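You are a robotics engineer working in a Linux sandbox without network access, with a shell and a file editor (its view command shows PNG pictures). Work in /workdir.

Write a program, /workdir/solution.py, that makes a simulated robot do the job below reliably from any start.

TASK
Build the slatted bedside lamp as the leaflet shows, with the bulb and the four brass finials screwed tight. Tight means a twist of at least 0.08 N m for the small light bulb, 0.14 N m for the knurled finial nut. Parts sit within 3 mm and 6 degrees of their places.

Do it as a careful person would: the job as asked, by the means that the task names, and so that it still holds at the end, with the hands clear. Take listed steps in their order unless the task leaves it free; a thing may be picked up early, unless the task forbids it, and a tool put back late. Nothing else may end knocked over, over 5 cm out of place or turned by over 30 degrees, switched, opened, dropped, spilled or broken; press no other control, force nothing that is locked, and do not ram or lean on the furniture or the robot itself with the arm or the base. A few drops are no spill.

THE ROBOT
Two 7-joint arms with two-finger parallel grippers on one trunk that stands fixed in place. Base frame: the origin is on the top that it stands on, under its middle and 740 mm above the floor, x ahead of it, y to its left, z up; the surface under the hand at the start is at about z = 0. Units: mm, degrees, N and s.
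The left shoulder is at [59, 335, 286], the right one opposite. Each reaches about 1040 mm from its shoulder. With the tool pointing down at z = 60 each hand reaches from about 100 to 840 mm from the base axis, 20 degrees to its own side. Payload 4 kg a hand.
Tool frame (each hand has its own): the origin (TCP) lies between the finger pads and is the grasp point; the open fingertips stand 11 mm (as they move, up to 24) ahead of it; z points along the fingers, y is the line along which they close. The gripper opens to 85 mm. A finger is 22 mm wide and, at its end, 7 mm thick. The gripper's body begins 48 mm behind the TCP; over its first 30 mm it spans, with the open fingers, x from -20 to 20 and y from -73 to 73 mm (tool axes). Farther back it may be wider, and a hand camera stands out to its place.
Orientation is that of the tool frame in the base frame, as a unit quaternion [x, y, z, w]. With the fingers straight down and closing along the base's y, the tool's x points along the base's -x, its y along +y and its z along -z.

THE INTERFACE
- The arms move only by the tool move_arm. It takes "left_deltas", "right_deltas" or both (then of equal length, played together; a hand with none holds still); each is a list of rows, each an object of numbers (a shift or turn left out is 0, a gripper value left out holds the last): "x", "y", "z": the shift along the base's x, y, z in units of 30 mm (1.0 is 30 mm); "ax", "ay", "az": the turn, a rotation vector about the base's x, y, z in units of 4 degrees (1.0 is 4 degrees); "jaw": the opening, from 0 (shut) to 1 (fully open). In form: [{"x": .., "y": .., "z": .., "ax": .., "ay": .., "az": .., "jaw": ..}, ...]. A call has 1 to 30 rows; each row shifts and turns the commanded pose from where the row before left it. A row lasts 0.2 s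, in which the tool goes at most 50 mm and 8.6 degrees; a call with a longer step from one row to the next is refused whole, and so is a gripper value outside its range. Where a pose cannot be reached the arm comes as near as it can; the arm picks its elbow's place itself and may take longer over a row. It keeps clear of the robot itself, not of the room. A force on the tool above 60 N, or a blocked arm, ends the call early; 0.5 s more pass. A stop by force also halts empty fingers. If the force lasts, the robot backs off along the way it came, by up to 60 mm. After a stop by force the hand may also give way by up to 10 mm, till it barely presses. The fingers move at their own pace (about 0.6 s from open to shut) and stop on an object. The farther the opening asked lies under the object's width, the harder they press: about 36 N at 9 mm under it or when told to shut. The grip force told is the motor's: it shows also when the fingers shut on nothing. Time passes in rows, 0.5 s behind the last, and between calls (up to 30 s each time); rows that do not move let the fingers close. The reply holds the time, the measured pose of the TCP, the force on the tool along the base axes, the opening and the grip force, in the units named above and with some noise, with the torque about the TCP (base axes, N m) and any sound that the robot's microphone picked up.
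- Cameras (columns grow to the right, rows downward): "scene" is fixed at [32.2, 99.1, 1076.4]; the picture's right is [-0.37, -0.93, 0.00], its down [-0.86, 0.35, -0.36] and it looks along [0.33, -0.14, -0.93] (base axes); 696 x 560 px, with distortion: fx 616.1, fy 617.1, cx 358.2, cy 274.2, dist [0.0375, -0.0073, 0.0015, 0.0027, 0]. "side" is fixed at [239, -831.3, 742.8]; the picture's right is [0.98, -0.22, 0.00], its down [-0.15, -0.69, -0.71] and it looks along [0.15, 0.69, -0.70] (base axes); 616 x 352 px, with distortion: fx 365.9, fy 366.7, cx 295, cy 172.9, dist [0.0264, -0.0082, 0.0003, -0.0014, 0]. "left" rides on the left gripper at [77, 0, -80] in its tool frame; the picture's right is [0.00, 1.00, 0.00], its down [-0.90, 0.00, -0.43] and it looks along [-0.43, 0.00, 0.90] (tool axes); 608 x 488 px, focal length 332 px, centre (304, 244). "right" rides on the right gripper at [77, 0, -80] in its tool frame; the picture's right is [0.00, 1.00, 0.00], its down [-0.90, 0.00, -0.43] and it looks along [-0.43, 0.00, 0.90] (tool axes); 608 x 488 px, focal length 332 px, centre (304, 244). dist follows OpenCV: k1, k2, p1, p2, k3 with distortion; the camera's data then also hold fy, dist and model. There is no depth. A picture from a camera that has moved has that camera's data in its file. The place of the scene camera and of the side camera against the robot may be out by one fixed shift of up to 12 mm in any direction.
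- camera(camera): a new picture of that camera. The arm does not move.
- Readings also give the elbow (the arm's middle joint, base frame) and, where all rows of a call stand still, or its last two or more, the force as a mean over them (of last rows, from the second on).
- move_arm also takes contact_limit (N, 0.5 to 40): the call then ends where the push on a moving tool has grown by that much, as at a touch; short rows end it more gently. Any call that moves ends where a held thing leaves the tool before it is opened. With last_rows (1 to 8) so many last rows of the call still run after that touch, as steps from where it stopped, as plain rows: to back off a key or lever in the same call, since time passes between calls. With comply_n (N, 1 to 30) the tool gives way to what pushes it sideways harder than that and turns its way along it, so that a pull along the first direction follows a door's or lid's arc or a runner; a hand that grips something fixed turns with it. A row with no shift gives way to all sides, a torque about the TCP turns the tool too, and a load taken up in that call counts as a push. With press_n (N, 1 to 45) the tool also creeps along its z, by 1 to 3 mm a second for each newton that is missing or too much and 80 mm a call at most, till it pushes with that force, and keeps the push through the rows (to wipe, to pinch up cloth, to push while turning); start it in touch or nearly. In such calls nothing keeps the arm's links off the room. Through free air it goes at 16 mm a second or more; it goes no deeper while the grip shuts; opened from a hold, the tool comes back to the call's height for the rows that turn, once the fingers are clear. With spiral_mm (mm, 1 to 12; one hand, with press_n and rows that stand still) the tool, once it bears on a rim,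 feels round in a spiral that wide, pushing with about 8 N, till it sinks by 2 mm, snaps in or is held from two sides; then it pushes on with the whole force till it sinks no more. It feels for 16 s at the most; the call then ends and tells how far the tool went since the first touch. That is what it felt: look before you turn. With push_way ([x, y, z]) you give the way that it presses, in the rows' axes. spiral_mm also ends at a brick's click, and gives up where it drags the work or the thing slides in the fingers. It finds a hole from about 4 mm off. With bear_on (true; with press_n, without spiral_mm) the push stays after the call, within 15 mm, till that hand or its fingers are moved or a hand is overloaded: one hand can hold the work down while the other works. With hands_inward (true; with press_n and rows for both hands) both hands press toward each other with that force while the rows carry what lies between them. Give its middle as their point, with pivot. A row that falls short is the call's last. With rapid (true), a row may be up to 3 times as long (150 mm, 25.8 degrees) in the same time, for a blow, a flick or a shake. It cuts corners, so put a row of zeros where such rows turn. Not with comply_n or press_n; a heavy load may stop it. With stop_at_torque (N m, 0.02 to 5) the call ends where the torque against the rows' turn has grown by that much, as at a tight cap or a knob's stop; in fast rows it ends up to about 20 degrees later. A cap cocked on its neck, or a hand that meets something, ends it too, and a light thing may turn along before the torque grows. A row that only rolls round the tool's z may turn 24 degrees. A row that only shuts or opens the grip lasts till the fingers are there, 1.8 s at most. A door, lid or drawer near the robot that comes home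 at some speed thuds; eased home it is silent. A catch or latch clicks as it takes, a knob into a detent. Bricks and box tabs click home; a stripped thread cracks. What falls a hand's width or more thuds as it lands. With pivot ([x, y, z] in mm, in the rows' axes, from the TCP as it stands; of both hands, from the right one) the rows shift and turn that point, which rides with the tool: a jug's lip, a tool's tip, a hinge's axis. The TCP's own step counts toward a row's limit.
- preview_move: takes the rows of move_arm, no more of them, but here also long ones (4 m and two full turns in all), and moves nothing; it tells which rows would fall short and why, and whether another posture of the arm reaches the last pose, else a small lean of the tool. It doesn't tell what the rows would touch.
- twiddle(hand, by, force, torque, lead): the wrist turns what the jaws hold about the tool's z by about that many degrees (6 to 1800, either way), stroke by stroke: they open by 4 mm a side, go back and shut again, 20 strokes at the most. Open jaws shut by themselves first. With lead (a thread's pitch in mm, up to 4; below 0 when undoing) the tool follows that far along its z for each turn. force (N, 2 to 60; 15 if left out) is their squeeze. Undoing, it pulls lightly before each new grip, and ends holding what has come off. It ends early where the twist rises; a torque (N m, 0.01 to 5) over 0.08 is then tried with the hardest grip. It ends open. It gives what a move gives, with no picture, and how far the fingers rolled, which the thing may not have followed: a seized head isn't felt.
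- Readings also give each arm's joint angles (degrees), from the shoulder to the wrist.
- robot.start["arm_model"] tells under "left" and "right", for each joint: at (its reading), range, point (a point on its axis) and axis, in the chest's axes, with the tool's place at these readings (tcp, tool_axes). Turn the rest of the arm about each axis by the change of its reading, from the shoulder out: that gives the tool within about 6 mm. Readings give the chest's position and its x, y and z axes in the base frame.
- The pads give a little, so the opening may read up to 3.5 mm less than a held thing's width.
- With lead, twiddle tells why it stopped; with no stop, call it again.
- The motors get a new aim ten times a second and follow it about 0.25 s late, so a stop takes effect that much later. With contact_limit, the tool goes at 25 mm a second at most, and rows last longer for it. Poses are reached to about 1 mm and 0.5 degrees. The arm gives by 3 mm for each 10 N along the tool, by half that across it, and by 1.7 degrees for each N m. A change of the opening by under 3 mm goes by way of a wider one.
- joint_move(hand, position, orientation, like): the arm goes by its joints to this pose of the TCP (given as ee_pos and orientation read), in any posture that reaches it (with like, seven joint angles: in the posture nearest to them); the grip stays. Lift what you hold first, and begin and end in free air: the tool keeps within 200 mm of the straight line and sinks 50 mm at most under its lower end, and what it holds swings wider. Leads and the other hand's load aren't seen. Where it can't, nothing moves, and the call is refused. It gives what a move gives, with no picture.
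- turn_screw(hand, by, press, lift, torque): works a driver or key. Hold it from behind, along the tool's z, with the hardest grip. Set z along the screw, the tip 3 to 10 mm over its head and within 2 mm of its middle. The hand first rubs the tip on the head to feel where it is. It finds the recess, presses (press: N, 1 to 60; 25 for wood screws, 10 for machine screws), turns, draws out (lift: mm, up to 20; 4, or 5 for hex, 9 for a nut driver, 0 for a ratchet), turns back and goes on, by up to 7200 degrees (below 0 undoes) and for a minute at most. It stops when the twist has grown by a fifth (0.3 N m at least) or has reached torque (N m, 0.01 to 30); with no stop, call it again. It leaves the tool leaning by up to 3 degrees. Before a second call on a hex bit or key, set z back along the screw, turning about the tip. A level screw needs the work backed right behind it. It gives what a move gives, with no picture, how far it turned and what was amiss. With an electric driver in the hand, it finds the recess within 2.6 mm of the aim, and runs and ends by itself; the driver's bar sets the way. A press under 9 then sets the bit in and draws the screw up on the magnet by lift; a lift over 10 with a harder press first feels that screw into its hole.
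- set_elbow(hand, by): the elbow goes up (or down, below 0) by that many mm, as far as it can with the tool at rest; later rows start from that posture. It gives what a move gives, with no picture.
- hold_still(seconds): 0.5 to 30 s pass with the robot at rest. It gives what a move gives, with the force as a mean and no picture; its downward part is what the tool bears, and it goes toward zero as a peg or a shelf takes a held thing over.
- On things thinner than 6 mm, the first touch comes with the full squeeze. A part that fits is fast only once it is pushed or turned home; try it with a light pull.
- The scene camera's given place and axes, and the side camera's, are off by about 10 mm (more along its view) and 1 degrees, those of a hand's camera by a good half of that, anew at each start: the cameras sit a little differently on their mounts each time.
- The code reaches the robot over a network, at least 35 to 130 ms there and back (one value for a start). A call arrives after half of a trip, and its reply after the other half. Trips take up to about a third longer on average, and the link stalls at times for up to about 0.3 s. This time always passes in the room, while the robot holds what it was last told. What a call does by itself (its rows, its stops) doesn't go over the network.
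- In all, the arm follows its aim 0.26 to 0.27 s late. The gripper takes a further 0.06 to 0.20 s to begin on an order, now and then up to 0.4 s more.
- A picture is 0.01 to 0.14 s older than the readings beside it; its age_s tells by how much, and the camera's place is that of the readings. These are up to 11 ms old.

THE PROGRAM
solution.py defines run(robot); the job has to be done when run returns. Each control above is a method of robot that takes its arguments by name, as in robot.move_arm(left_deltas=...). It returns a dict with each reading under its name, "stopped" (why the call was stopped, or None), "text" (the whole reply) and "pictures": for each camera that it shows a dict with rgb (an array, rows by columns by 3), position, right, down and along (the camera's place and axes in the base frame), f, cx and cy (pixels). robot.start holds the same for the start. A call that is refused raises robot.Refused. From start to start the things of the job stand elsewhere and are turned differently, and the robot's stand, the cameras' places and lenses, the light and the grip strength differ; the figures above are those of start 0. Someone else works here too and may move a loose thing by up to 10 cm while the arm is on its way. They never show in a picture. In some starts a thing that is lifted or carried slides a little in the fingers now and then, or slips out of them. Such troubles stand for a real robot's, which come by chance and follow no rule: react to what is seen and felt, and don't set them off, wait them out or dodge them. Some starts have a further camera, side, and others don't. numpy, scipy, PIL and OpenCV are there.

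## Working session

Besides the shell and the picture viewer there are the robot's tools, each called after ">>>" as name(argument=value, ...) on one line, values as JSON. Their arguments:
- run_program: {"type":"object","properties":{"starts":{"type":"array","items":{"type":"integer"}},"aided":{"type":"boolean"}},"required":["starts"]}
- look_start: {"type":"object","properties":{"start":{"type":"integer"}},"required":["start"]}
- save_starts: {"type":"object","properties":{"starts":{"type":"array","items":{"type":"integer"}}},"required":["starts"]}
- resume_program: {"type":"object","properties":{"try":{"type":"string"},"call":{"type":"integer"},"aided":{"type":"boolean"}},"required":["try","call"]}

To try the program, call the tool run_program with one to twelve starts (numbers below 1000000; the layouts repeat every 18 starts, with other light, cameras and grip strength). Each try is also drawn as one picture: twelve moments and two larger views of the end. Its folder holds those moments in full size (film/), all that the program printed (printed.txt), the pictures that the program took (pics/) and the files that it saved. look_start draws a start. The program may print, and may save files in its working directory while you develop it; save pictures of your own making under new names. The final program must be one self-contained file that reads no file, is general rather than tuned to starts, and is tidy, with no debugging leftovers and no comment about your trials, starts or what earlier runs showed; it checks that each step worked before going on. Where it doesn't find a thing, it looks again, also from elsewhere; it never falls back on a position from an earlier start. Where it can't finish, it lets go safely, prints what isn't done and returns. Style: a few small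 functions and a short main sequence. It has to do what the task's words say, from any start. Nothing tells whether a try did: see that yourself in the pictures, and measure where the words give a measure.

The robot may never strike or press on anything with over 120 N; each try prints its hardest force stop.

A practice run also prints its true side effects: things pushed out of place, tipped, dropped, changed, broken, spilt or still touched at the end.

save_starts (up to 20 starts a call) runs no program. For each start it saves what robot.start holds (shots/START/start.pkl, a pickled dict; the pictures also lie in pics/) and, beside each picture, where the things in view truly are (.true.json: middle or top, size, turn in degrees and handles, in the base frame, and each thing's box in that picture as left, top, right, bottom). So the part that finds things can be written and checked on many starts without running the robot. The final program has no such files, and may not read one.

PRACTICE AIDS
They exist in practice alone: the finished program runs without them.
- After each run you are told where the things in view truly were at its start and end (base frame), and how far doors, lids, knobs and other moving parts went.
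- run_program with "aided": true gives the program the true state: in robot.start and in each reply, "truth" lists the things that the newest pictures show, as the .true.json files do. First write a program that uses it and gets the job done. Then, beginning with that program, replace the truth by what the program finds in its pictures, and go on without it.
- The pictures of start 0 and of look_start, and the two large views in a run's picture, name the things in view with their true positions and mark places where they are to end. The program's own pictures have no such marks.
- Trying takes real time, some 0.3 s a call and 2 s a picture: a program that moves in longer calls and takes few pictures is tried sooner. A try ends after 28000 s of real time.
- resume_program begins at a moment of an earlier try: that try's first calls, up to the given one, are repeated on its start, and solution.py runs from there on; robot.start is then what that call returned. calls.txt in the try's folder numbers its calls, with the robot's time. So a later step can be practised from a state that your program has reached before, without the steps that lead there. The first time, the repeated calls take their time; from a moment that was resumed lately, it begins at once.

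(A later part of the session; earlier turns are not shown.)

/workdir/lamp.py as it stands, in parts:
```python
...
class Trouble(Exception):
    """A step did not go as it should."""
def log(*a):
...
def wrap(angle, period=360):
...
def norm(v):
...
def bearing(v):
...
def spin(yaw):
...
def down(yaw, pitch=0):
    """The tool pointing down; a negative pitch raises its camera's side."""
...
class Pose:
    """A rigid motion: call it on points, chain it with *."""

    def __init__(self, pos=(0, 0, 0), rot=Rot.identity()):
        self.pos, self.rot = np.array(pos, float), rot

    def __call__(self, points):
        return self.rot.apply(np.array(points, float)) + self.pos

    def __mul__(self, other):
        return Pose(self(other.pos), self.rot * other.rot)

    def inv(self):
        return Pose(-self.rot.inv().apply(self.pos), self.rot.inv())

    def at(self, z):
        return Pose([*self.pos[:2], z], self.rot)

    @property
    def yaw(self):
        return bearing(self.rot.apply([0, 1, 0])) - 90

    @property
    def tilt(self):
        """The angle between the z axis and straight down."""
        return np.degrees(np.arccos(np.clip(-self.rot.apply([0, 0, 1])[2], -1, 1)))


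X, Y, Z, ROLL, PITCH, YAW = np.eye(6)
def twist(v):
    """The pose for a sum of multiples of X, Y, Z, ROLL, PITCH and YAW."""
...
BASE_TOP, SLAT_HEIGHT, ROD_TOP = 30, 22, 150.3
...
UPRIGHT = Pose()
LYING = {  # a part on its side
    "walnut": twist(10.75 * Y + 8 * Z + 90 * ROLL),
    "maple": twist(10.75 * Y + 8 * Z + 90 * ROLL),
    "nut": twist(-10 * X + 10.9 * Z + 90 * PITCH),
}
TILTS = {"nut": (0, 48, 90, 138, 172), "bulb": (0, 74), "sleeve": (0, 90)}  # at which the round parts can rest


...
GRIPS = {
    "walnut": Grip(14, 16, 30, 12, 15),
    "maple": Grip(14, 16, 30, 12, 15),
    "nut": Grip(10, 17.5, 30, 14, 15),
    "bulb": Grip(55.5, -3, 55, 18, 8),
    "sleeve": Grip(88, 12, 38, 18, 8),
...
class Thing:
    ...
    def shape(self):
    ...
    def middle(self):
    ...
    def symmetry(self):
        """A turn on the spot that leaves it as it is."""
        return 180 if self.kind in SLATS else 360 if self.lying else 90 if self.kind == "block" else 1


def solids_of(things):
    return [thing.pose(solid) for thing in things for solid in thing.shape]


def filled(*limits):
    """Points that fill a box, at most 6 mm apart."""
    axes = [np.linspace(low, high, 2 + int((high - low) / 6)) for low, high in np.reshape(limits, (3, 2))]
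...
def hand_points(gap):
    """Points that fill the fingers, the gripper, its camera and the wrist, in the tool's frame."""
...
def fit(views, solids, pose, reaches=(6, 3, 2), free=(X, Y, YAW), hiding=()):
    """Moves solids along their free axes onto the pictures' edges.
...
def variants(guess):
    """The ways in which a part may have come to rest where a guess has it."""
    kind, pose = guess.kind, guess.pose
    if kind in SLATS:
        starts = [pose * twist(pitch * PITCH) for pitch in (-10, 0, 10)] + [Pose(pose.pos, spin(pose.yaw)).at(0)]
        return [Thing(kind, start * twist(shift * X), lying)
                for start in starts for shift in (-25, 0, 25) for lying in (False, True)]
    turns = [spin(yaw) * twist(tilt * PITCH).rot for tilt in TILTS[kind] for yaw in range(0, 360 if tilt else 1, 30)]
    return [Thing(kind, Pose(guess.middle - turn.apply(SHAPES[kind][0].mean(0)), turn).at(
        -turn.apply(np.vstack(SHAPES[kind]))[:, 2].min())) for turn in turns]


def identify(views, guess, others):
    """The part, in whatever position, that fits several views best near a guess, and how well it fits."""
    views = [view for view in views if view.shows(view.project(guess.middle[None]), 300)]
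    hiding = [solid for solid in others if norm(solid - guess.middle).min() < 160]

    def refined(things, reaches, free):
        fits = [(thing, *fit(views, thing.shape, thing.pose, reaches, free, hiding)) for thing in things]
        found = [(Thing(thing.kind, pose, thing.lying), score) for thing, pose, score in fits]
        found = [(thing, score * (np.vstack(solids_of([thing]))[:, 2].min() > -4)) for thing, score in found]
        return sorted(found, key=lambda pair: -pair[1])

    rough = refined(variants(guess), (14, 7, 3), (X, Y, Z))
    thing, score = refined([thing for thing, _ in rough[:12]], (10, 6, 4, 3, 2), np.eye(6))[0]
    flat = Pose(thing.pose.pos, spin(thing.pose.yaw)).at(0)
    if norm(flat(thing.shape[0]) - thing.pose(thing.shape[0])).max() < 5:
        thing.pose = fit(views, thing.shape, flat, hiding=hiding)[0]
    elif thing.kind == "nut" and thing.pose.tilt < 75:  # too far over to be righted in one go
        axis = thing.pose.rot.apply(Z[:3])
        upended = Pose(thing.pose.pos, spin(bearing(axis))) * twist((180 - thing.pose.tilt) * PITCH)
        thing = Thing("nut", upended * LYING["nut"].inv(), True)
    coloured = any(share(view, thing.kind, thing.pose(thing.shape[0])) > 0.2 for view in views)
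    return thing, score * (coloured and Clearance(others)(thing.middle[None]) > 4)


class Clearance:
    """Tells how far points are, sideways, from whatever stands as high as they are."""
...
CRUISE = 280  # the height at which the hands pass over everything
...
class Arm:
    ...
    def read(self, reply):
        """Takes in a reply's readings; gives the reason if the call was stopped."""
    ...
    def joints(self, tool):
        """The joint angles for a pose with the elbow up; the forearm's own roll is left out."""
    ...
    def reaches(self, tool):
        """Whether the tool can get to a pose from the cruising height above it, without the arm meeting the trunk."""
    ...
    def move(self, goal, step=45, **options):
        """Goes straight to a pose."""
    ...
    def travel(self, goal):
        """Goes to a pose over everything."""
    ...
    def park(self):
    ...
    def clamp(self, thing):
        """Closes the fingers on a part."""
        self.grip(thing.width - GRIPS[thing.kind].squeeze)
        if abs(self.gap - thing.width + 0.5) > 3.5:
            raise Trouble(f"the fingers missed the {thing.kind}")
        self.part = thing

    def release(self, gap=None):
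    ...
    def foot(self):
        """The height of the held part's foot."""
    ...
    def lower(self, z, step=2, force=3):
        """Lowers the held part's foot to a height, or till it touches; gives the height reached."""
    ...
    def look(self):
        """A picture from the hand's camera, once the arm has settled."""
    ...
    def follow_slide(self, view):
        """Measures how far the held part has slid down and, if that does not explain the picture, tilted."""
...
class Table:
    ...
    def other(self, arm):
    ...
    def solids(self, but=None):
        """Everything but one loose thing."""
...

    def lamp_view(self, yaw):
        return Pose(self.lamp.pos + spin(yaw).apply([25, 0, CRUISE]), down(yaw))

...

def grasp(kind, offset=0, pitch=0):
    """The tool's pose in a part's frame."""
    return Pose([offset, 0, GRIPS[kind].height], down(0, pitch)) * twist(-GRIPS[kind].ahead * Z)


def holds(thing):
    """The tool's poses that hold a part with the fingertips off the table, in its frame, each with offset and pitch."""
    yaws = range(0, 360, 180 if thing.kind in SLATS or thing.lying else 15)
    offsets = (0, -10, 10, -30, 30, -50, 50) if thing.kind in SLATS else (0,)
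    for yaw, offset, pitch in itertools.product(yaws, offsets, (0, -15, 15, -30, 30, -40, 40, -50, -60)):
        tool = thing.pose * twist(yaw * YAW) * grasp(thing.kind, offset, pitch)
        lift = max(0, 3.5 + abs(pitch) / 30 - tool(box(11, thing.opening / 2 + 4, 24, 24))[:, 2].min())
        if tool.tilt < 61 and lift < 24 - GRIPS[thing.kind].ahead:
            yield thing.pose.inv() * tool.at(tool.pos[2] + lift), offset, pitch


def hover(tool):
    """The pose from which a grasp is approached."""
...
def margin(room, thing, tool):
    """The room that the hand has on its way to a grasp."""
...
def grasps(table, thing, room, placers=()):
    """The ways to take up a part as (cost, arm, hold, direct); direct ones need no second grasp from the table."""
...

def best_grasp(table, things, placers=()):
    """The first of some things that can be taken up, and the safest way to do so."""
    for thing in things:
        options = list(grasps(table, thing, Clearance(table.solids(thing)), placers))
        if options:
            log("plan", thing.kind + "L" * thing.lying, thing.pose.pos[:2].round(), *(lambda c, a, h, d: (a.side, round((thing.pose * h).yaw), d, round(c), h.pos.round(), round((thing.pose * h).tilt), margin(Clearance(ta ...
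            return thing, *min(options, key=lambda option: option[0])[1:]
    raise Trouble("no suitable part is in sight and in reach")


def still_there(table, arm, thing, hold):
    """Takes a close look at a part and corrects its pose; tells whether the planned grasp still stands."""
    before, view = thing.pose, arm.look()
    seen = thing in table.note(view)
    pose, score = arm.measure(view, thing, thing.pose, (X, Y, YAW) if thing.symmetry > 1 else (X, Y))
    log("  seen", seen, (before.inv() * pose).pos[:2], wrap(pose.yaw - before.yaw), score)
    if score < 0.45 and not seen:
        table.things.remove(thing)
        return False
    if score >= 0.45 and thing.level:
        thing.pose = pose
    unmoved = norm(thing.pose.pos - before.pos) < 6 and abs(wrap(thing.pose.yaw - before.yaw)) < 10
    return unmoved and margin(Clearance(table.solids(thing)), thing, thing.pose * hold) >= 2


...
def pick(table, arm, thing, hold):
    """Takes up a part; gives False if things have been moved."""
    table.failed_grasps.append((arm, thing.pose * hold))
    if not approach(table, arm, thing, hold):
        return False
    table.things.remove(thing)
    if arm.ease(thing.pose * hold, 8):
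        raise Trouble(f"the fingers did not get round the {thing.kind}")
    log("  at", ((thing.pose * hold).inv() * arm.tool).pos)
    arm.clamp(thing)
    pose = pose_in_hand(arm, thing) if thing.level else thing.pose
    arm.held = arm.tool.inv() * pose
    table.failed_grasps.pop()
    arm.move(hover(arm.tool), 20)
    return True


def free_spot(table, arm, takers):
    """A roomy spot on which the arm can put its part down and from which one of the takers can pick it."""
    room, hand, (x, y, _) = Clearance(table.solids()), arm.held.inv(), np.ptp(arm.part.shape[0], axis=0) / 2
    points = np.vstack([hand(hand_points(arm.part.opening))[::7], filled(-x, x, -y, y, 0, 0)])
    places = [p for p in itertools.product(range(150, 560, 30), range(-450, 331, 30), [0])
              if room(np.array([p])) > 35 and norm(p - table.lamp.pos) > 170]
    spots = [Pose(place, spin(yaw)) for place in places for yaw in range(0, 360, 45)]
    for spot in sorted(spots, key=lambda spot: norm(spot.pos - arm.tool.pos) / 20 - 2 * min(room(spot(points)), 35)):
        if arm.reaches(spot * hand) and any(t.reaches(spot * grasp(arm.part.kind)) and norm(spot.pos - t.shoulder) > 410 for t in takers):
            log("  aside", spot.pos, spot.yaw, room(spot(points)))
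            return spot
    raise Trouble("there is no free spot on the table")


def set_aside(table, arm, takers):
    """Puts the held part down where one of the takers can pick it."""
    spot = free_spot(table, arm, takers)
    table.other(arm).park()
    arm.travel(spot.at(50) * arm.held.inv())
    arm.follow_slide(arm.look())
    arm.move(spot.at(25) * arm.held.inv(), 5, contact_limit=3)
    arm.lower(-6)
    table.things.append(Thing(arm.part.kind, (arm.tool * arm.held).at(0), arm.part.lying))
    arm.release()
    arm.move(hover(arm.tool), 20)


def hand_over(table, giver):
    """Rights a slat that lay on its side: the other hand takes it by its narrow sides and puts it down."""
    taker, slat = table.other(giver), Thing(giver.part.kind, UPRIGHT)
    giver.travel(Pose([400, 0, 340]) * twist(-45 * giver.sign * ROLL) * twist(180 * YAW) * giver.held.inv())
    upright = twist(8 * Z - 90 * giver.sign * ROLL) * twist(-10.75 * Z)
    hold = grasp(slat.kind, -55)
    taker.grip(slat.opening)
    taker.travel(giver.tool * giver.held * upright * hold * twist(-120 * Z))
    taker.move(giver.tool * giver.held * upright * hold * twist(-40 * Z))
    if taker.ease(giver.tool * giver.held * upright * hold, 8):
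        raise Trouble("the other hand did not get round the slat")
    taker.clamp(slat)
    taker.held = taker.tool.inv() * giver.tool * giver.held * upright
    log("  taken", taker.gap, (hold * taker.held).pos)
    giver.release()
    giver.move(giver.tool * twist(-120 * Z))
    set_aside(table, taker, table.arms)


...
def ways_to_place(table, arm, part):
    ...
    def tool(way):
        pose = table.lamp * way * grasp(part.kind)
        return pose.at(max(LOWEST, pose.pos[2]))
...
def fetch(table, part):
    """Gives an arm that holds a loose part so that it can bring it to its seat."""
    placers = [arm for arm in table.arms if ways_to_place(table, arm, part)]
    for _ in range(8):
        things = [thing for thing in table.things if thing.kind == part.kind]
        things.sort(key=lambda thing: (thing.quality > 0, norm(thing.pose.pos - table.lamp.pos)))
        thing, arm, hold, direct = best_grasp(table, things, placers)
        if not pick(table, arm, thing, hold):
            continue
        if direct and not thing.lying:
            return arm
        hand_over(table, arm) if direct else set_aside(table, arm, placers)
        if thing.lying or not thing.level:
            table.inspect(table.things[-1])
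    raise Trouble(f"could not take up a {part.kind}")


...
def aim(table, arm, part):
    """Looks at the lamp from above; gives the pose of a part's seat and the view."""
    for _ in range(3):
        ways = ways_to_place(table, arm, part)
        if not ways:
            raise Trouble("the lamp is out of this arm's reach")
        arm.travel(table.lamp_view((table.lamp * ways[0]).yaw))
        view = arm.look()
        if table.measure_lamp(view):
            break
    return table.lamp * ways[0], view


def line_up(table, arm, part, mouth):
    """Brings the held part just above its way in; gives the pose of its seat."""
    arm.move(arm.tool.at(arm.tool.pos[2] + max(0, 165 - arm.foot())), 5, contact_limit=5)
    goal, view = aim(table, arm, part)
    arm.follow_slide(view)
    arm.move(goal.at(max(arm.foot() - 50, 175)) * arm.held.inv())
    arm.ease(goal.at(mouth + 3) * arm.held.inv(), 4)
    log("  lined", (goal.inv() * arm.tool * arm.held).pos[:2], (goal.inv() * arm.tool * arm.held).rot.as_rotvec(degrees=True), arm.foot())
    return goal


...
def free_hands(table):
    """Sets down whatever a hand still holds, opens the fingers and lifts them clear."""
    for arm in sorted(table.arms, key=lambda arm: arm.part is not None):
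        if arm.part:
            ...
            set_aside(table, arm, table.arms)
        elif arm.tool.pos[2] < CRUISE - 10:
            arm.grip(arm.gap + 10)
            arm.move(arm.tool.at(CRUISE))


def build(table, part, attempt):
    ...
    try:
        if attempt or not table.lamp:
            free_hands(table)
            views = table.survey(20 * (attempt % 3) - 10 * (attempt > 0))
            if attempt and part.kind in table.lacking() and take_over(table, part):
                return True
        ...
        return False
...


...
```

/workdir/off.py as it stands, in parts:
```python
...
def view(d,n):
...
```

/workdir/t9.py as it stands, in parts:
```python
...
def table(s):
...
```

View /workdir/v/a.png

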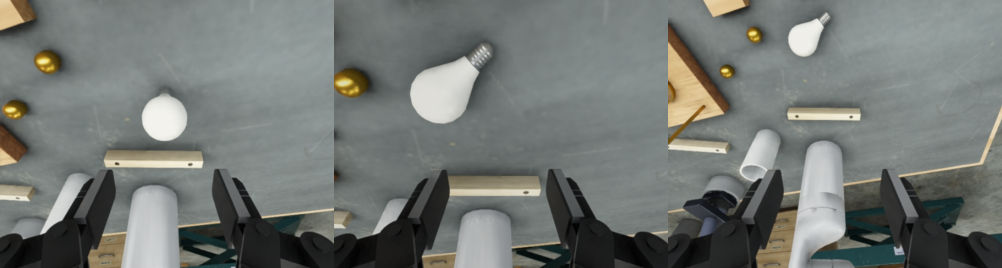

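```bash
cd /workdir && cp lamp.py lamp_v4a.py && cat > edit3.py <<'E'
import re
s=open('lamp_v4a.py').read()
def rep(a,b):
    global s
    assert s.count(a)>=1,a
    s=s.replace(a,b)
def block(start,end,new):
    global s
    i=s.index(start); j=s.index(end,i+1); s=s[:i]+new+s[j:]
rep('''    "nut": twist(-10 * X + 10.9 * Z + 90 * PITCH),
''','''    "nut": twist(-10 * X + 10.9 * Z + 90 * PITCH),
    "bulb": twist(-53 * X + 7 * Z + 74 * PITCH),
    "sleeve": twist(-52 * X + 29 * Z + 90 * PITCH),
''')
rep('''self.kind == "block" else 1

''','''self.kind == "block" else 1

    def grasp(self, offset=0, pitch=0):
        """A pose of the tool, in the part's frame, that holds it."""
        grip = GRIPS[self.kind]
        height = min(grip.height, self.shape[0][:, 2].mean() + 6) if self.lying else grip.height
        return Pose([offset, 0, height], down(0, pitch)) * twist(-grip.ahead * Z)

''')
rep('''    @property
    def yaw(self):''','''    @property
    def flat(self):
        """The nearest pose that stands level on the table."""
        return Pose(self.pos, spin(self.yaw)).at(0)

    @property
    def yaw(self):''')
rep('Pose(pose.pos, spin(pose.yaw)).at(0)]','pose.flat]')
block('''    flat = Pose(thing.pose.pos''','''    coloured = ''','''    if norm(thing.pose.flat(thing.shape[0]) - thing.pose(thing.shape[0])).max() < 5:
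        thing.pose = fit(views, thing.shape, thing.pose.flat, hiding=hiding)[0]
''')
block('def grasp(kind','def holds(','')
rep('grasp(thing.kind, offset, pitch)','thing.grasp(offset, pitch)')
rep('grasp(slat.kind, -55)','slat.grasp(-55)')
rep('grasp(part.kind)','part.grasp()')
block('def best_grasp(','def still_there(','''def readings(thing):
    """A part, and other ways to see a fallen round one: from its other end, or as one to be put down on its side."""
    yield thing
    if thing.kind in TILTS and not thing.level and not thing.lying:
        if thing.kind == "sleeve":
            yield Thing("sleeve", thing.pose * twist(104 * Z + 180 * PITCH))
        for yaw in range(0, 360, 15):
            yield Thing(thing.kind, thing.pose * twist(yaw * YAW) * LYING[thing.kind].inv(), True)


def best_grasp(table, things, placers=()):
    """The first of some things that can be taken up, and the safest way to do so."""
    for thing in things:
        room = Clearance(table.solids(thing))
        options = [(cost + 100 * reading.lying, reading, *way) for reading in readings(thing)
                   for cost, *way in grasps(table, reading, room, placers)]
        if options:
            cost, reading, *way = min(options, key=lambda option: option[0])
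            thing.pose, thing.lying = reading.pose, reading.lying
            log("plan", thing.kind + "L" * thing.lying + "T" * (not thing.level), thing.middle[:2].round(), *(lambda a, h, d: (a.side, round((thing.pose * h).yaw), d, round(cost), h.pos.round(), round((thing.pose * h).tilt), margin(room, thing, thing.pose * h)))(*way))
            return thing, *way
    raise Trouble("no suitable part is in sight and in reach")


''')
rep('''    arm.move(hover(arm.tool), 20)
    return True
''','''    if thing.level:
        arm.move(hover(arm.tool), 20)
    elif arm.move(arm.tool.at(arm.tool.pos[2] + 70), 5, contact_limit=4):
        arm.lower(thing.pose.pos[2])
        arm.release()
        raise Trouble(f"the {thing.kind} is caught")
    return True


def carry(table, arm, goal):
    """Takes the held part to a pose, round the lamp rather than over it."""
    start, end = ((pose.pos - table.lamp.pos)[:2] for pose in (arm.tool, goal))
    if norm(np.linspace(start, end)).min() < 110 < norm(start):
        between = bearing(start) + wrap(bearing(end) - bearing(start)) / 2
        turns = (goal.rot, arm.tool.rot)
        ways = (Pose(table.lamp.pos + spin(between).apply([r, 0, CRUISE]), rot) for r in (220, 170) for rot in turns)
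        for way in itertools.islice(filter(arm.reaches, ways), 1):
            arm.travel(way)
    arm.travel(goal)
''')
block('def free_spot(','def hand_over(','''def free_spot(table, arm, takers):
    """A roomy spot on which the arm can put its part down and from which it can go on to its seat."""
    part, room, hand = arm.part, Clearance(table.solids()), arm.held.inv()
    x, y, _ = np.abs(part.shape[0]).max(0)
    points = np.vstack([hand(hand_points(part.opening))[::7], filled(-x, x, -y, y, 0, 0)])
    places = [p for p in itertools.product(range(150, 560, 30), range(-450, 331, 30), [0])
              if room(np.array([p])) > 35 and norm(p - table.lamp.pos) > 170]

    def serves(spot):
        if part.lying and part.kind in TILTS:
            return any(cost < 130 for cost, *_ in grasps(table, Thing(part.kind, spot * LYING[part.kind]), room))
        return any(taker.reaches(spot * part.grasp()) and norm(spot.pos - taker.shoulder) > 410 for taker in takers)

    spots = [Pose(place, spin(yaw)) for place in places for yaw in range(0, 360, 45)]
    for spot in sorted(spots, key=lambda spot: norm(spot.pos - arm.tool.pos) / 20 - 2 * min(room(spot(points)), 35)):
        if arm.reaches(spot * hand) and serves(spot):
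            log("  aside", spot.pos, spot.yaw, room(spot(points)))
            return spot
    raise Trouble("there is no free spot on the table")


def set_aside(table, arm, takers):
    """Puts the held part down where one of the takers can pick it."""
    spot = free_spot(table, arm, takers)
    table.other(arm).park()
    carry(table, arm, spot.at(50) * arm.held.inv())
    arm.follow_slide(arm.look())
    arm.move(spot.at(25) * arm.held.inv(), 5, contact_limit=3)
    arm.lower(-6)
    table.things.append(Thing(arm.part.kind, (arm.tool * arm.held).flat, arm.part.lying))
    arm.release()
    arm.move(hover(arm.tool), 20)


''')
rep('''    giver.travel(Pose([400, 0, 340]) * twist(-45 * giver.sign * ROLL) * twist(180 * YAW) * giver.held.inv())
''','''    meeting = Pose([max(400, table.lamp.pos[0] + 60), 120, 340]) * twist(-45 * giver.sign * ROLL) * twist(180 * YAW)
    carry(table, giver, meeting * giver.held.inv())
    giver.follow_slide(giver.look())
''')
rep('''            raise Trouble(f"the fingers missed the {thing.kind}")''','''            log("  gap", self.gap)
            raise Trouble(f"the fingers missed the {thing.kind}")''')
rep('''    def lamp_view(self, yaw):
        return Pose(self.lamp.pos + spin(yaw).apply([25, 0, CRUISE]), down(yaw))''','''    def lamp_view(self, yaw, aside=0):
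        return Pose(self.lamp.pos + spin(yaw).apply([25, aside, CRUISE]), down(yaw))''')
rep('''    """Looks at the lamp from above; gives the pose of a part's seat and the view."""''','''    """Looks at the lamp from beside a part's seat, where nothing can fall on it; gives the seat's pose and the view."""''')
rep('''        arm.travel(table.lamp_view((table.lamp * ways[0]).yaw))
''','''        seat = table.lamp * ways[0]
        side = np.sign(-round(ways[0].inv().pos[1]) or seat.inv()(arm.tool.pos)[1])
        carry(table, arm, next(filter(arm.reaches, (table.lamp_view(seat.yaw, side * y) for y in (130, 100, 0)))))
''')
rep('''    arm.move(goal.at(max(arm.foot() - 50, 175)) * arm.held.inv())
''','''    arm.move(arm.tool.at(arm.tool.pos[2] + ROD_TOP + 25 - arm.foot()))
    arm.move(goal.at(ROD_TOP + 20) * arm.held.inv(), 20)
''')
rep('''        arm.move(goal * part.grasp() * twist(-60 * Z))
''','''        arm.move((goal * part.grasp()).at(CRUISE))
        arm.move(goal * part.grasp() * twist(-60 * Z))
''')
rep('''        elif arm.tool.pos[2] < CRUISE - 10:
            arm.grip(arm.gap + 10)
            arm.move(arm.tool.at(CRUISE))
''','''        else:
            arm.grip(arm.gap + 10)
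            arm.move(arm.tool * twist(-60 * Z))
''')
rep('''        if attempt or not table.lamp:
            free_hands(table)
''','''        if attempt:
            free_hands(table)
        if attempt or not table.lamp:
''')
rep('''things.sort(key=lambda thing: (thing.quality > 0, norm(thing.pose.pos - table.lamp.pos)))''','''things.sort(key=lambda thing: (thing.level, thing.quality > 0, norm(thing.pose.pos - table.lamp.pos)))''')
open('lamp.py','w').write(s)
E
python edit3.py && grep -n "grasp(" lamp.py | grep -v "\.grasp(\|best_grasp\|def " ; cat > t20.py <<'E'
# which meeting points can both hands reach for the hand-over
from t9 import *
T=table(0)
for P in ([400,0,340],[440,120,340],[460,120,340],[400,120,340],[450,0,340],[480,60,340],[430,-330,340],[400,200,340]):
    out=[]
    for g in T.arms:
        t=T.other(g); m=Pose(P)*twist(-45*g.sign*ROLL)*twist(180*YAW); L=Thing('walnut',UPRIGHT,True)
        a=m*L.grasp(); b=m*twist(8*Z-90*g.sign*ROLL)*twist(-10.75*Z)*Thing('walnut',UPRIGHT).grasp(-55)
        out.append((g.reaches(a),t.reaches(b),t.reaches(b*twist(-120*Z)),g.joints(a)[[3,5,6]].round(),t.joints(b)[[3,5,6]].round()))
    print(P,*out)
E
python t20.py | sed 's/array//g'
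```

```text
[400, 0, 340] (True, True, True, ([104.,  63.,   6.]), ([95., 65.,  5.])) (True, True, True, ([104.,  63.,   6.]), ([95., 65.,  5.]))
[440, 120, 340] (True, True, True, ([99., 77., 18.]), ([79., 60., -9.])) (True, True, True, ([90., 56., -7.]), ([90., 77., 15.]))
[460, 120, 340] (True, True, True, ([96., 78., 18.]), ([75., 62., -9.])) (True, True, True, ([86., 58., -7.]), ([86., 78., 14.]))
[400, 120, 340] (True, True, True, ([106.,  77.,  19.]), ([86., 56., -8.])) (True, True, True, ([96., 53., -7.]), ([97., 76., 17.]))
[450, 0, 340] (True, True, True, ([96., 66.,  6.]), ([86., 68.,  4.])) (True, True, True, ([96., 66.,  6.]), ([86., 68.,  4.]))
[480, 60, 340] (True, True, True, ([92., 73., 11.]), ([76., 66., -3.])) (True, True, True, ([87., 63., -1.]), ([82., 74.,  8.]))
[430, -330, 340] (True, True, False, ([ 61.,  51., -34.]), ([81., 97., 31.])) (True, True, True, ([89., 97., 36.]), ([ 46.,  59., -35.]))
[400, 200, 340] (True, True, True, ([104.,  85.,  28.]), ([ 77.,  53., -18.])) (True, True, True, ([ 87.,  49., -17.]), ([95., 84., 24.]))
```

```bash
cd /workdir && wc -l lamp.py && sed -n 1,420p lamp.py
```

```text
1209 lamp.py
"""Builds the slatted bedside lamp.  Units: mm, degrees, N."""
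import functools
import itertools
import re
from collections import Counter
from dataclasses import dataclass

import cv2
import numpy as np
from scipy import ndimage
from scipy.optimize import least_squares
from scipy.spatial.transform import Rotation as Rot


class Trouble(Exception):
    """A step did not go as it should."""


def log(*a):
    pass
log.time = 0

# ---------------------------------------------------------------- geometry

def wrap(angle, period=360):
    return (angle + period / 2) % period - period / 2


def norm(v):
    return np.linalg.norm(v, axis=-1)


def bearing(v):
    return np.degrees(np.arctan2(v[1], v[0]))


def spin(yaw):
    return Rot.from_euler("z", yaw, degrees=True)


def down(yaw, pitch=0):
    """The tool pointing down; a negative pitch raises its camera's side."""
    return spin(yaw) * Rot.from_euler("y", 180 - pitch, degrees=True)


class Pose:
    """A rigid motion: call it on points, chain it with *."""

    def __init__(self, pos=(0, 0, 0), rot=Rot.identity()):
        self.pos, self.rot = np.array(pos, float), rot

    def __call__(self, points):
        return self.rot.apply(np.array(points, float)) + self.pos

    def __mul__(self, other):
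        return Pose(self(other.pos), self.rot * other.rot)

    def inv(self):
        return Pose(-self.rot.inv().apply(self.pos), self.rot.inv())

    def at(self, z):
        return Pose([*self.pos[:2], z], self.rot)

    @property
    def flat(self):
        """The nearest pose that stands level on the table."""
        return Pose(self.pos, spin(self.yaw)).at(0)

    @property
    def yaw(self):
        return bearing(self.rot.apply([0, 1, 0])) - 90

    @property
    def tilt(self):
        """The angle between the z axis and straight down."""
        return np.degrees(np.arccos(np.clip(-self.rot.apply([0, 0, 1])[2], -1, 1)))


X, Y, Z, ROLL, PITCH, YAW = np.eye(6)


def twist(v):
    """The pose for a sum of multiples of X, Y, Z, ROLL, PITCH and YAW."""
    return Pose(v[:3], Rot.from_rotvec(v[3:], degrees=True))


# ---------------------------------------------------------------- the things, as convex solids

def box(x, y, z0, z1):
    return np.array(list(itertools.product((-x, x), (-y, y), (z0, z1))), float)


def lathe(*profile):
    """A solid of revolution from (radius, height) pairs."""
    angles = np.linspace(0, 2 * np.pi, 32, endpoint=False)
    return np.array([(r * np.cos(a), r * np.sin(a), z) for r, z in profile for a in angles])


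def dome(radius, z, height, start=0):
    return [(radius * np.cos(a), z + height * np.sin(a)) for a in np.radians(np.arange(start, 90, 10))]


BASE_TOP, SLAT_HEIGHT, ROD_TOP = 30, 22, 150.3
RODS = np.array([[56, 56, 0], [-56, 56, 0], [-56, -56, 0], [56, -56, 0]], float)
SHAPES = {
    "walnut": [box(75, 8, 0, 21.5)],
    "maple": [box(75, 8, 0, 21.5)],
    "nut": [lathe((7, 0), (10.9, 4.2), (10.9, 14.5), (8.9, 18.6), (5.5, 21.3), (1, 22))],
    "bulb": [lathe((7.3, 20), (19.5, 46), *dome(22.6, 55.5, 22.5, -10)), lathe((4, 0), (7, 4), (7, 20))],
    "sleeve": [lathe((29, 0), (29, 104)), lathe((25.5, 104))],
    "block": [box(25, 25, 0, 24)],
    "base": [box(82, 82, 28.6, 28.6)] + [lathe((3, 30), (3, 149.3), (2.1, ROD_TOP)) + rod for rod in RODS],
    "leaflet": [box(80 - 5 * i, 210, 0, 17.5 * (i + 1)) + [80 + 5 * i, 0, 0] for i in range(15)],
    "robot": [box(60, 50, 0, 900) + [10, 0, 0]] + [lathe((50, 0), (50, 900)) + [60, y, 0] for y in (-330, 330)],
}
SLATS = ("walnut", "maple")
HOLES = [lathe((3.6, 21.5)) + [x, 0, 0] for x in (-56, 56)]
UPRIGHT = Pose()
LYING = {  # a part on its side
    "walnut": twist(10.75 * Y + 8 * Z + 90 * ROLL),
    "maple": twist(10.75 * Y + 8 * Z + 90 * ROLL),
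    "nut": twist(-10 * X + 10.9 * Z + 90 * PITCH),
    "bulb": twist(-53 * X + 7 * Z + 74 * PITCH),
    "sleeve": twist(-52 * X + 29 * Z + 90 * PITCH),
}
TILTS = {"nut": (0, 48, 90, 138, 172), "bulb": (0, 74), "sleeve": (0, 90)}  # at which the round parts can rest


@dataclass(frozen=True)
class Grip:
    height: float   # of the pads' contact above the part's foot
    ahead: float    # of that contact before the TCP
    back: float     # this far back, the fingertips are just clear of the part
    play: float     # the fingers open this much wider than the part
    squeeze: float  # and are told to close this much under its width


GRIPS = {
    "walnut": Grip(14, 16, 30, 12, 15),
    "maple": Grip(14, 16, 30, 12, 15),
    "nut": Grip(10, 17.5, 30, 14, 15),
    "bulb": Grip(55.5, -3, 55, 18, 8),
    "sleeve": Grip(88, 12, 38, 18, 8),
}


@dataclass(eq=False)
class Thing:
    kind: str
    pose: Pose           # of the spot that it would rest on
    lying: bool = False  # on its side, as seen from that spot
    quality: float = 0   # of the best sighting

    @property
    def shape(self):
        return [LYING[self.kind](solid) if self.lying else solid for solid in SHAPES[self.kind]]

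    @property
    def middle(self):
        return self.pose(self.shape[0].mean(0))

    @property
    def level(self):
        """Whether it rests flat on the table."""
        return self.pose.tilt > 179.9 and abs(self.pose.pos[2]) < 0.1

    @property
    def width(self):
        return np.ptp(self.shape[0][:, 1])

    @property
    def opening(self):
        return self.width + GRIPS[self.kind].play

    @property
    def symmetry(self):
        """A turn on the spot that leaves it as it is."""
        return 180 if self.kind in SLATS else 360 if self.lying else 90 if self.kind == "block" else 1

    def grasp(self, offset=0, pitch=0):
        """A pose of the tool, in the part's frame, that holds it."""
        grip = GRIPS[self.kind]
        height = min(grip.height, self.shape[0][:, 2].mean() + 6) if self.lying else grip.height
        return Pose([offset, 0, height], down(0, pitch)) * twist(-grip.ahead * Z)


def solids_of(things):
    return [thing.pose(solid) for thing in things for solid in thing.shape]


def filled(*limits):
    """Points that fill a box, at most 6 mm apart."""
    axes = [np.linspace(low, high, 2 + int((high - low) / 6)) for low, high in np.reshape(limits, (3, 2))]
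    return np.stack(np.meshgrid(*axes), -1).reshape(-1, 3)


@functools.cache
def hand_points(gap):
    """Points that fill the fingers, the gripper, its camera and the wrist, in the tool's frame."""
    h = gap / 2
    half = np.vstack([filled(-11, 11, h, h + 8, 8, 24), filled(-11, 11, h, h + 14, -13, 8),
                      filled(-14, 14, h, h + 31, -30, -13), filled(-20, 20, h, h + 40, -50, -30),
                      filled(-20, 20, 0, 62 + h / 4, -90, -50), filled(-36, 36, 0, 30, -130, -55),
                      filled(40, 108, 0, 26, -110, -70), filled(-47, 85, 0, 47, -190, -140)])
    return np.vstack([half, half * [1, -1, 1]])


# ---------------------------------------------------------------- seeing

class View:
    """A hand camera's picture; mount is the error of the camera's given place."""

    def __init__(self, picture, mount):
        axes = np.column_stack([picture[key] for key in ("right", "down", "along")])
        self.given = Pose(picture["position"], Rot.from_matrix(axes))
        self.camera = self.given * twist(mount)
        self.centre, self.f = np.array([picture["cx"], picture["cy"]]), picture["f"]
        self.rgb = cv2.GaussianBlur(picture["rgb"].astype(np.float32), (0, 0), 0.7)
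        self.masks = colours(self.rgb)

    def project(self, points):
        q = (points - self.camera.pos) @ self.camera.rot.as_matrix()
        return q[:, :2] / np.maximum(q[:, 2:], 1) * self.f + self.centre

    def hit(self, pixels, z):
        """Where the rays of some pixels meet the level z."""
        pixels = np.reshape(pixels, (-1, 2))
        rays = self.camera.rot.apply(np.c_[(pixels - self.centre) / self.f, np.ones(len(pixels))])
        return self.camera.pos + rays * (z - self.camera.pos[2]) / np.minimum(rays[:, 2:], -1e-3)

    def shows(self, pixels, last_row=483):
        return ((pixels > 4) & (pixels < [2 * self.centre[0] - 5, last_row])).all(-1)


def sample(image, pixels):
    pixels = pixels.reshape(-1, *pixels.shape[-2:]).astype(np.float32)
    return cv2.remap(image, pixels, None, cv2.INTER_CUBIC, borderMode=cv2.BORDER_REPLICATE)


def colours(rgb):
    """Masks of the materials, judged against the grey table."""
    r, g, b = np.moveaxis(np.log(rgb + 8), 2, 0)
    image = np.dstack([g, r - g, g - b])
    pixels = image[:280:3, ::3].reshape(-1, 3)
    grey = pixels[(pixels[:, 0] > 4.3) & (norm(pixels[:, 1:] - [-0.05, 0]) < 0.15)]
    light, red, yellow = np.moveaxis(image - np.median(grey if len(grey) else pixels, 0), 2, 0)
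    return {"brass": yellow > 0.5, "white": (light > 0.22) & (yellow < 0.13),
            "oak": (light > 0.1) & (yellow > 0.13) & (red > 0.05),
            "brown": (red > 0.17) & (light < 0.05) & (yellow < 0.45)}


def holes(view):
    """The middles of the dark spots that are about as big as a slat's hole."""
    grey = view.rgb.mean(2)
    size = int(14 * view.f / (view.camera.pos[2] - SLAT_HEIGHT)) | 1
    disc = cv2.getStructuringElement(cv2.MORPH_ELLIPSE, (size, size))
    dark = 1 - grey / (5 + cv2.morphologyEx(grey, cv2.MORPH_CLOSE, disc))
    _, labels, stats, middles = cv2.connectedComponentsWithStats((dark > 0.3).astype(np.uint8))
    found = []
    for i, (x, y, w, h, area) in enumerate(stats):
        if area > max(5, 0.55 * w * h) and max(w, h) < min(size, 2.5 * min(w, h)) and min(x, y) > 1 and view.shows(middles[i]):
            window = np.s_[y - 1:y + h + 1, x - 1:x + w + 1]
            m = cv2.moments(np.clip(dark[window] - 0.15, 0, 0.4) * cv2.dilate(np.uint8(labels[window] == i), None))
            found.append((x - 1 + m["m10"] / m["m00"], y - 1 + m["m01"] / m["m00"]))
    return np.reshape(found, (-1, 2))


def hole_pairs(view, slack):
    """Pairs of holes, 112 mm apart, with a plain narrow strip between them."""
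    pixels = holes(view)
    points = view.hit(pixels, 21.5)
    for i, j in itertools.combinations(range(len(points)), 2):
        if abs(norm(points[i] - points[j]) - 112) < slack:
            line = np.linspace(points[i], points[j], 24)[3:-3]
            aside = np.cross(points[i] - points[j], [0, 0, 0.2])
            top, *sides = (np.log(sample(view.rgb, view.project(line + k * aside))[0].clip(0) + 10) for k in (0, 1, -1))
            if np.percentile(norm(top - np.median(top, 0)), 80) < 0.2 < min(np.median(norm(top - s)) for s in sides):
                yield pixels[[i, j]]


def calibrate(views):
    """The mount error with which the views of one camera agree on the slats' holes."""
    seen = [(view, pair) for view in views for pair in hole_pairs(view, 8)]

    def places(mount):
        for view in views:
            view.camera = view.given * twist(mount)
        return np.reshape([view.hit(pair, 21.5)[:, :2] for view, pair in seen], (-1, 2))

    def errors(mount, i, j):
        p = places(mount)
        return np.r_[(p[i] - p[j]).ravel(), norm(p[::2] - p[1::2]) - 112, mount / [50, 50, 50, 5, 5, 5]]

    mount = np.zeros(6)
    for gate in (30, 12, 3):
        ends = places(mount)
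        middles = np.repeat(ends[::2] + ends[1::2], 2, axis=0) / 2
        same = np.triu(np.maximum(norm(ends[:, None] - ends), norm(middles[:, None] - middles)) < gate, 1)
        mount = least_squares(errors, mount, loss="cauchy", f_scale=gate / 6, args=np.nonzero(same)).x
    log("mount", mount, same.sum(), np.median(np.abs(errors(mount, *np.nonzero(same)))))
    places(mount)
    return mount


def rim(view, solid):
    """A solid's silhouette: its corners, and its sides' lengths and outward normals in the picture."""
    corners = solid[cv2.convexHull(np.float32(view.project(solid)), returnPoints=False).ravel()]
    sides = np.diff(view.project(np.r_[corners, corners[:1]]), axis=0)
    return corners, norm(sides), sides[:, ::-1] * [1, -1] / (norm(sides)[:, None] + 1e-9)


def outline(view, solids, hiding=()):
    """Points along the visible silhouettes of some solids, with their normals in the picture."""
    everything = [*solids, *hiding]
    rims, points, normals = [rim(view, solid) for solid in everything], [], []
    for corners, lengths, outward in rims[:len(solids)]:
        ends = np.r_[0, np.cumsum(lengths)]
        at = np.linspace(0, ends[-1], int(np.clip(ends[-1] / 4, 60, 400)), endpoint=False)
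        points.append(np.column_stack([np.interp(at, ends, np.r_[c, c[0]]) for c in corners.T]))
        normals.append(outward[np.searchsorted(ends[:-1], at, "right") - 1])
    owner = np.repeat(range(len(solids)), [len(line) for line in points])
    points, normals = np.vstack(points), np.vstack(normals)
    pixels = view.project(points)
    keep = view.shows(pixels)
    for i, (solid, (corners, _, outward)) in enumerate(zip(everything, rims)):
        outside = (pixels @ outward.T - (view.project(corners) * outward).sum(1)).max(1) > 2
        keep &= outside | (owner == i) | (points[:, 2] > solid[:, 2].max() - 1)
    return points[keep], normals[keep]


def edges(view, points, normals, reach):
    """Which points of an outline have an edge of the picture near them, and the pixels of those edges."""
    pixels, offsets = view.project(points), np.arange(-reach - 1, reach + 1.1, 0.25)
    profile = sample(view.rgb, pixels[:, None] + offsets[:, None] * normals[:, None])
    contrast = norm(profile[:, 8:] - profile[:, :-8])
    best = contrast.argmax(1)
    near = (contrast.max(1) > 15) & (best > 0) & (best < contrast.shape[1] - 1)
    return points[near], normals[near], (pixels + offsets[best + 4, None] * normals)[near]


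def fit(views, solids, pose, reaches=(6, 3, 2), free=(X, Y, YAW), hiding=()):
    """Moves solids along their free axes onto the pictures' edges.

    Gives the new pose and the share of the outline that lies on an edge."""
    for reach in reaches:
        lines = [(view, *outline(view, [pose(solid) for solid in solids], hiding)) for view in views]
        lines = [(view, points, normals) for view, points, normals in lines if len(points) >= 20]
        if not lines:
            return pose, 0
        found, back = [(view, *edges(view, points, normals, reach)) for view, points, normals in lines], pose.inv()

        def misses(v):
            shift = pose * twist(v @ free) * back
            return np.concatenate([((view.project(shift(p)) - edge) * n).sum(1) for view, p, n, edge in found])

        change = least_squares(lambda v: np.r_[misses(v), v / 10], np.zeros(len(free)),
                               loss="cauchy", f_scale=reach / 4, ftol=1e-3).x
        half_mm = np.concatenate([0.5 * view.f / norm(p - view.camera.pos) for view, p, *_ in found])
        score = (np.abs(misses(change)) < np.maximum(1, half_mm)).sum() / sum(len(line[1]) for line in lines)
        pose = pose * twist(change @ free)
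    return pose, score


def patches(view, mask, z, least, most):
    """Poses of the mask's patches whose area on the level z is in a range."""
    mask = cv2.morphologyEx(np.uint8(mask), cv2.MORPH_OPEN, np.ones((3, 3)))
    for contour in cv2.findContours(mask, cv2.RETR_EXTERNAL, cv2.CHAIN_APPROX_SIMPLE)[0]:
        shape = np.float32(view.hit(contour, z)[:, :2])
        if least < cv2.contourArea(cv2.convexHull(shape)) < most:
            middle, _, yaw = cv2.minAreaRect(shape)
            yield Pose([*middle, 0], spin(yaw))


def cover(view, solids):
    """A mask of the silhouettes of some solids."""
    mask = np.zeros(view.rgb.shape[:2], np.uint8)
    for solid in solids:
        cv2.fillConvexPoly(mask, cv2.convexHull(np.int32(view.project(solid))), 1)
    return mask


def share(view, kind, solid):
    """How much of a solid's silhouette has the colour of a kind."""
    inside = cover(view, [solid]) > 0
    return view.masks[COLOURS[kind]][inside].sum() / max(1, inside.sum())


COLOURS = {"walnut": "brown", "maple": "white", "nut": "brass", "bulb": "white", "sleeve": "white",
           "block": "oak", "base": "oak"}
PATCHES = [  # how upright things show: the height of the patch, and its least and greatest area
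    ("nut", 11, 200, 900), ("bulb", 52, 700, 3000), ("sleeve", 60, 1200, 14000), ("sleeve", 104, 1800, 3600),
    ("block", 24, 1200, 4500), ("base", 30, 12000, 45000)]


def detect(view):
    """The upright things on the table in a view, each with how well its model fits."""
    for pair in hole_pairs(view, 2):
        a, b = view.hit(pair, 21.5)
        pose = Pose((a + b) / 2, spin(bearing(b - a))).at(0)
        for kind in SLATS:
            if share(view, kind, pose(box(50, 6, 21.5, 21.5))) > 0.6:
                yield Thing(kind, pose), fit([view], SHAPES[kind], pose, (2,))[1]
    for kind, *patch in PATCHES:
        for guess in patches(view, view.masks[COLOURS[kind]], *patch):
            pose, score = fit([view], SHAPES[kind], guess, (3, 2) if kind == "nut" else (14, 8, 4, 2))
            if share(view, kind, pose(SHAPES[kind][0])) > (0.08 if kind == "sleeve" else 0.25):
                yield Thing(kind, pose), score


CELL = 3
GRID = np.stack(np.meshgrid(np.arange(-150, 850, CELL), np.arange(-900, 750, CELL), [0], indexing="ij"), -1)[:, :, 0]


def find_leaflet(views):
    """The leaflet is the wide white area behind a straight foot."""
    white, seen = np.zeros((2, *GRID.shape[:2]), np.float32)
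    for view in views:
        pixels = view.project(GRID.reshape(-1, 3)).reshape(*white.shape, 2)
        white += view.shows(pixels, 280) * sample(np.float32(view.masks["white"]), pixels)
        seen += view.shows(pixels, 280)
```

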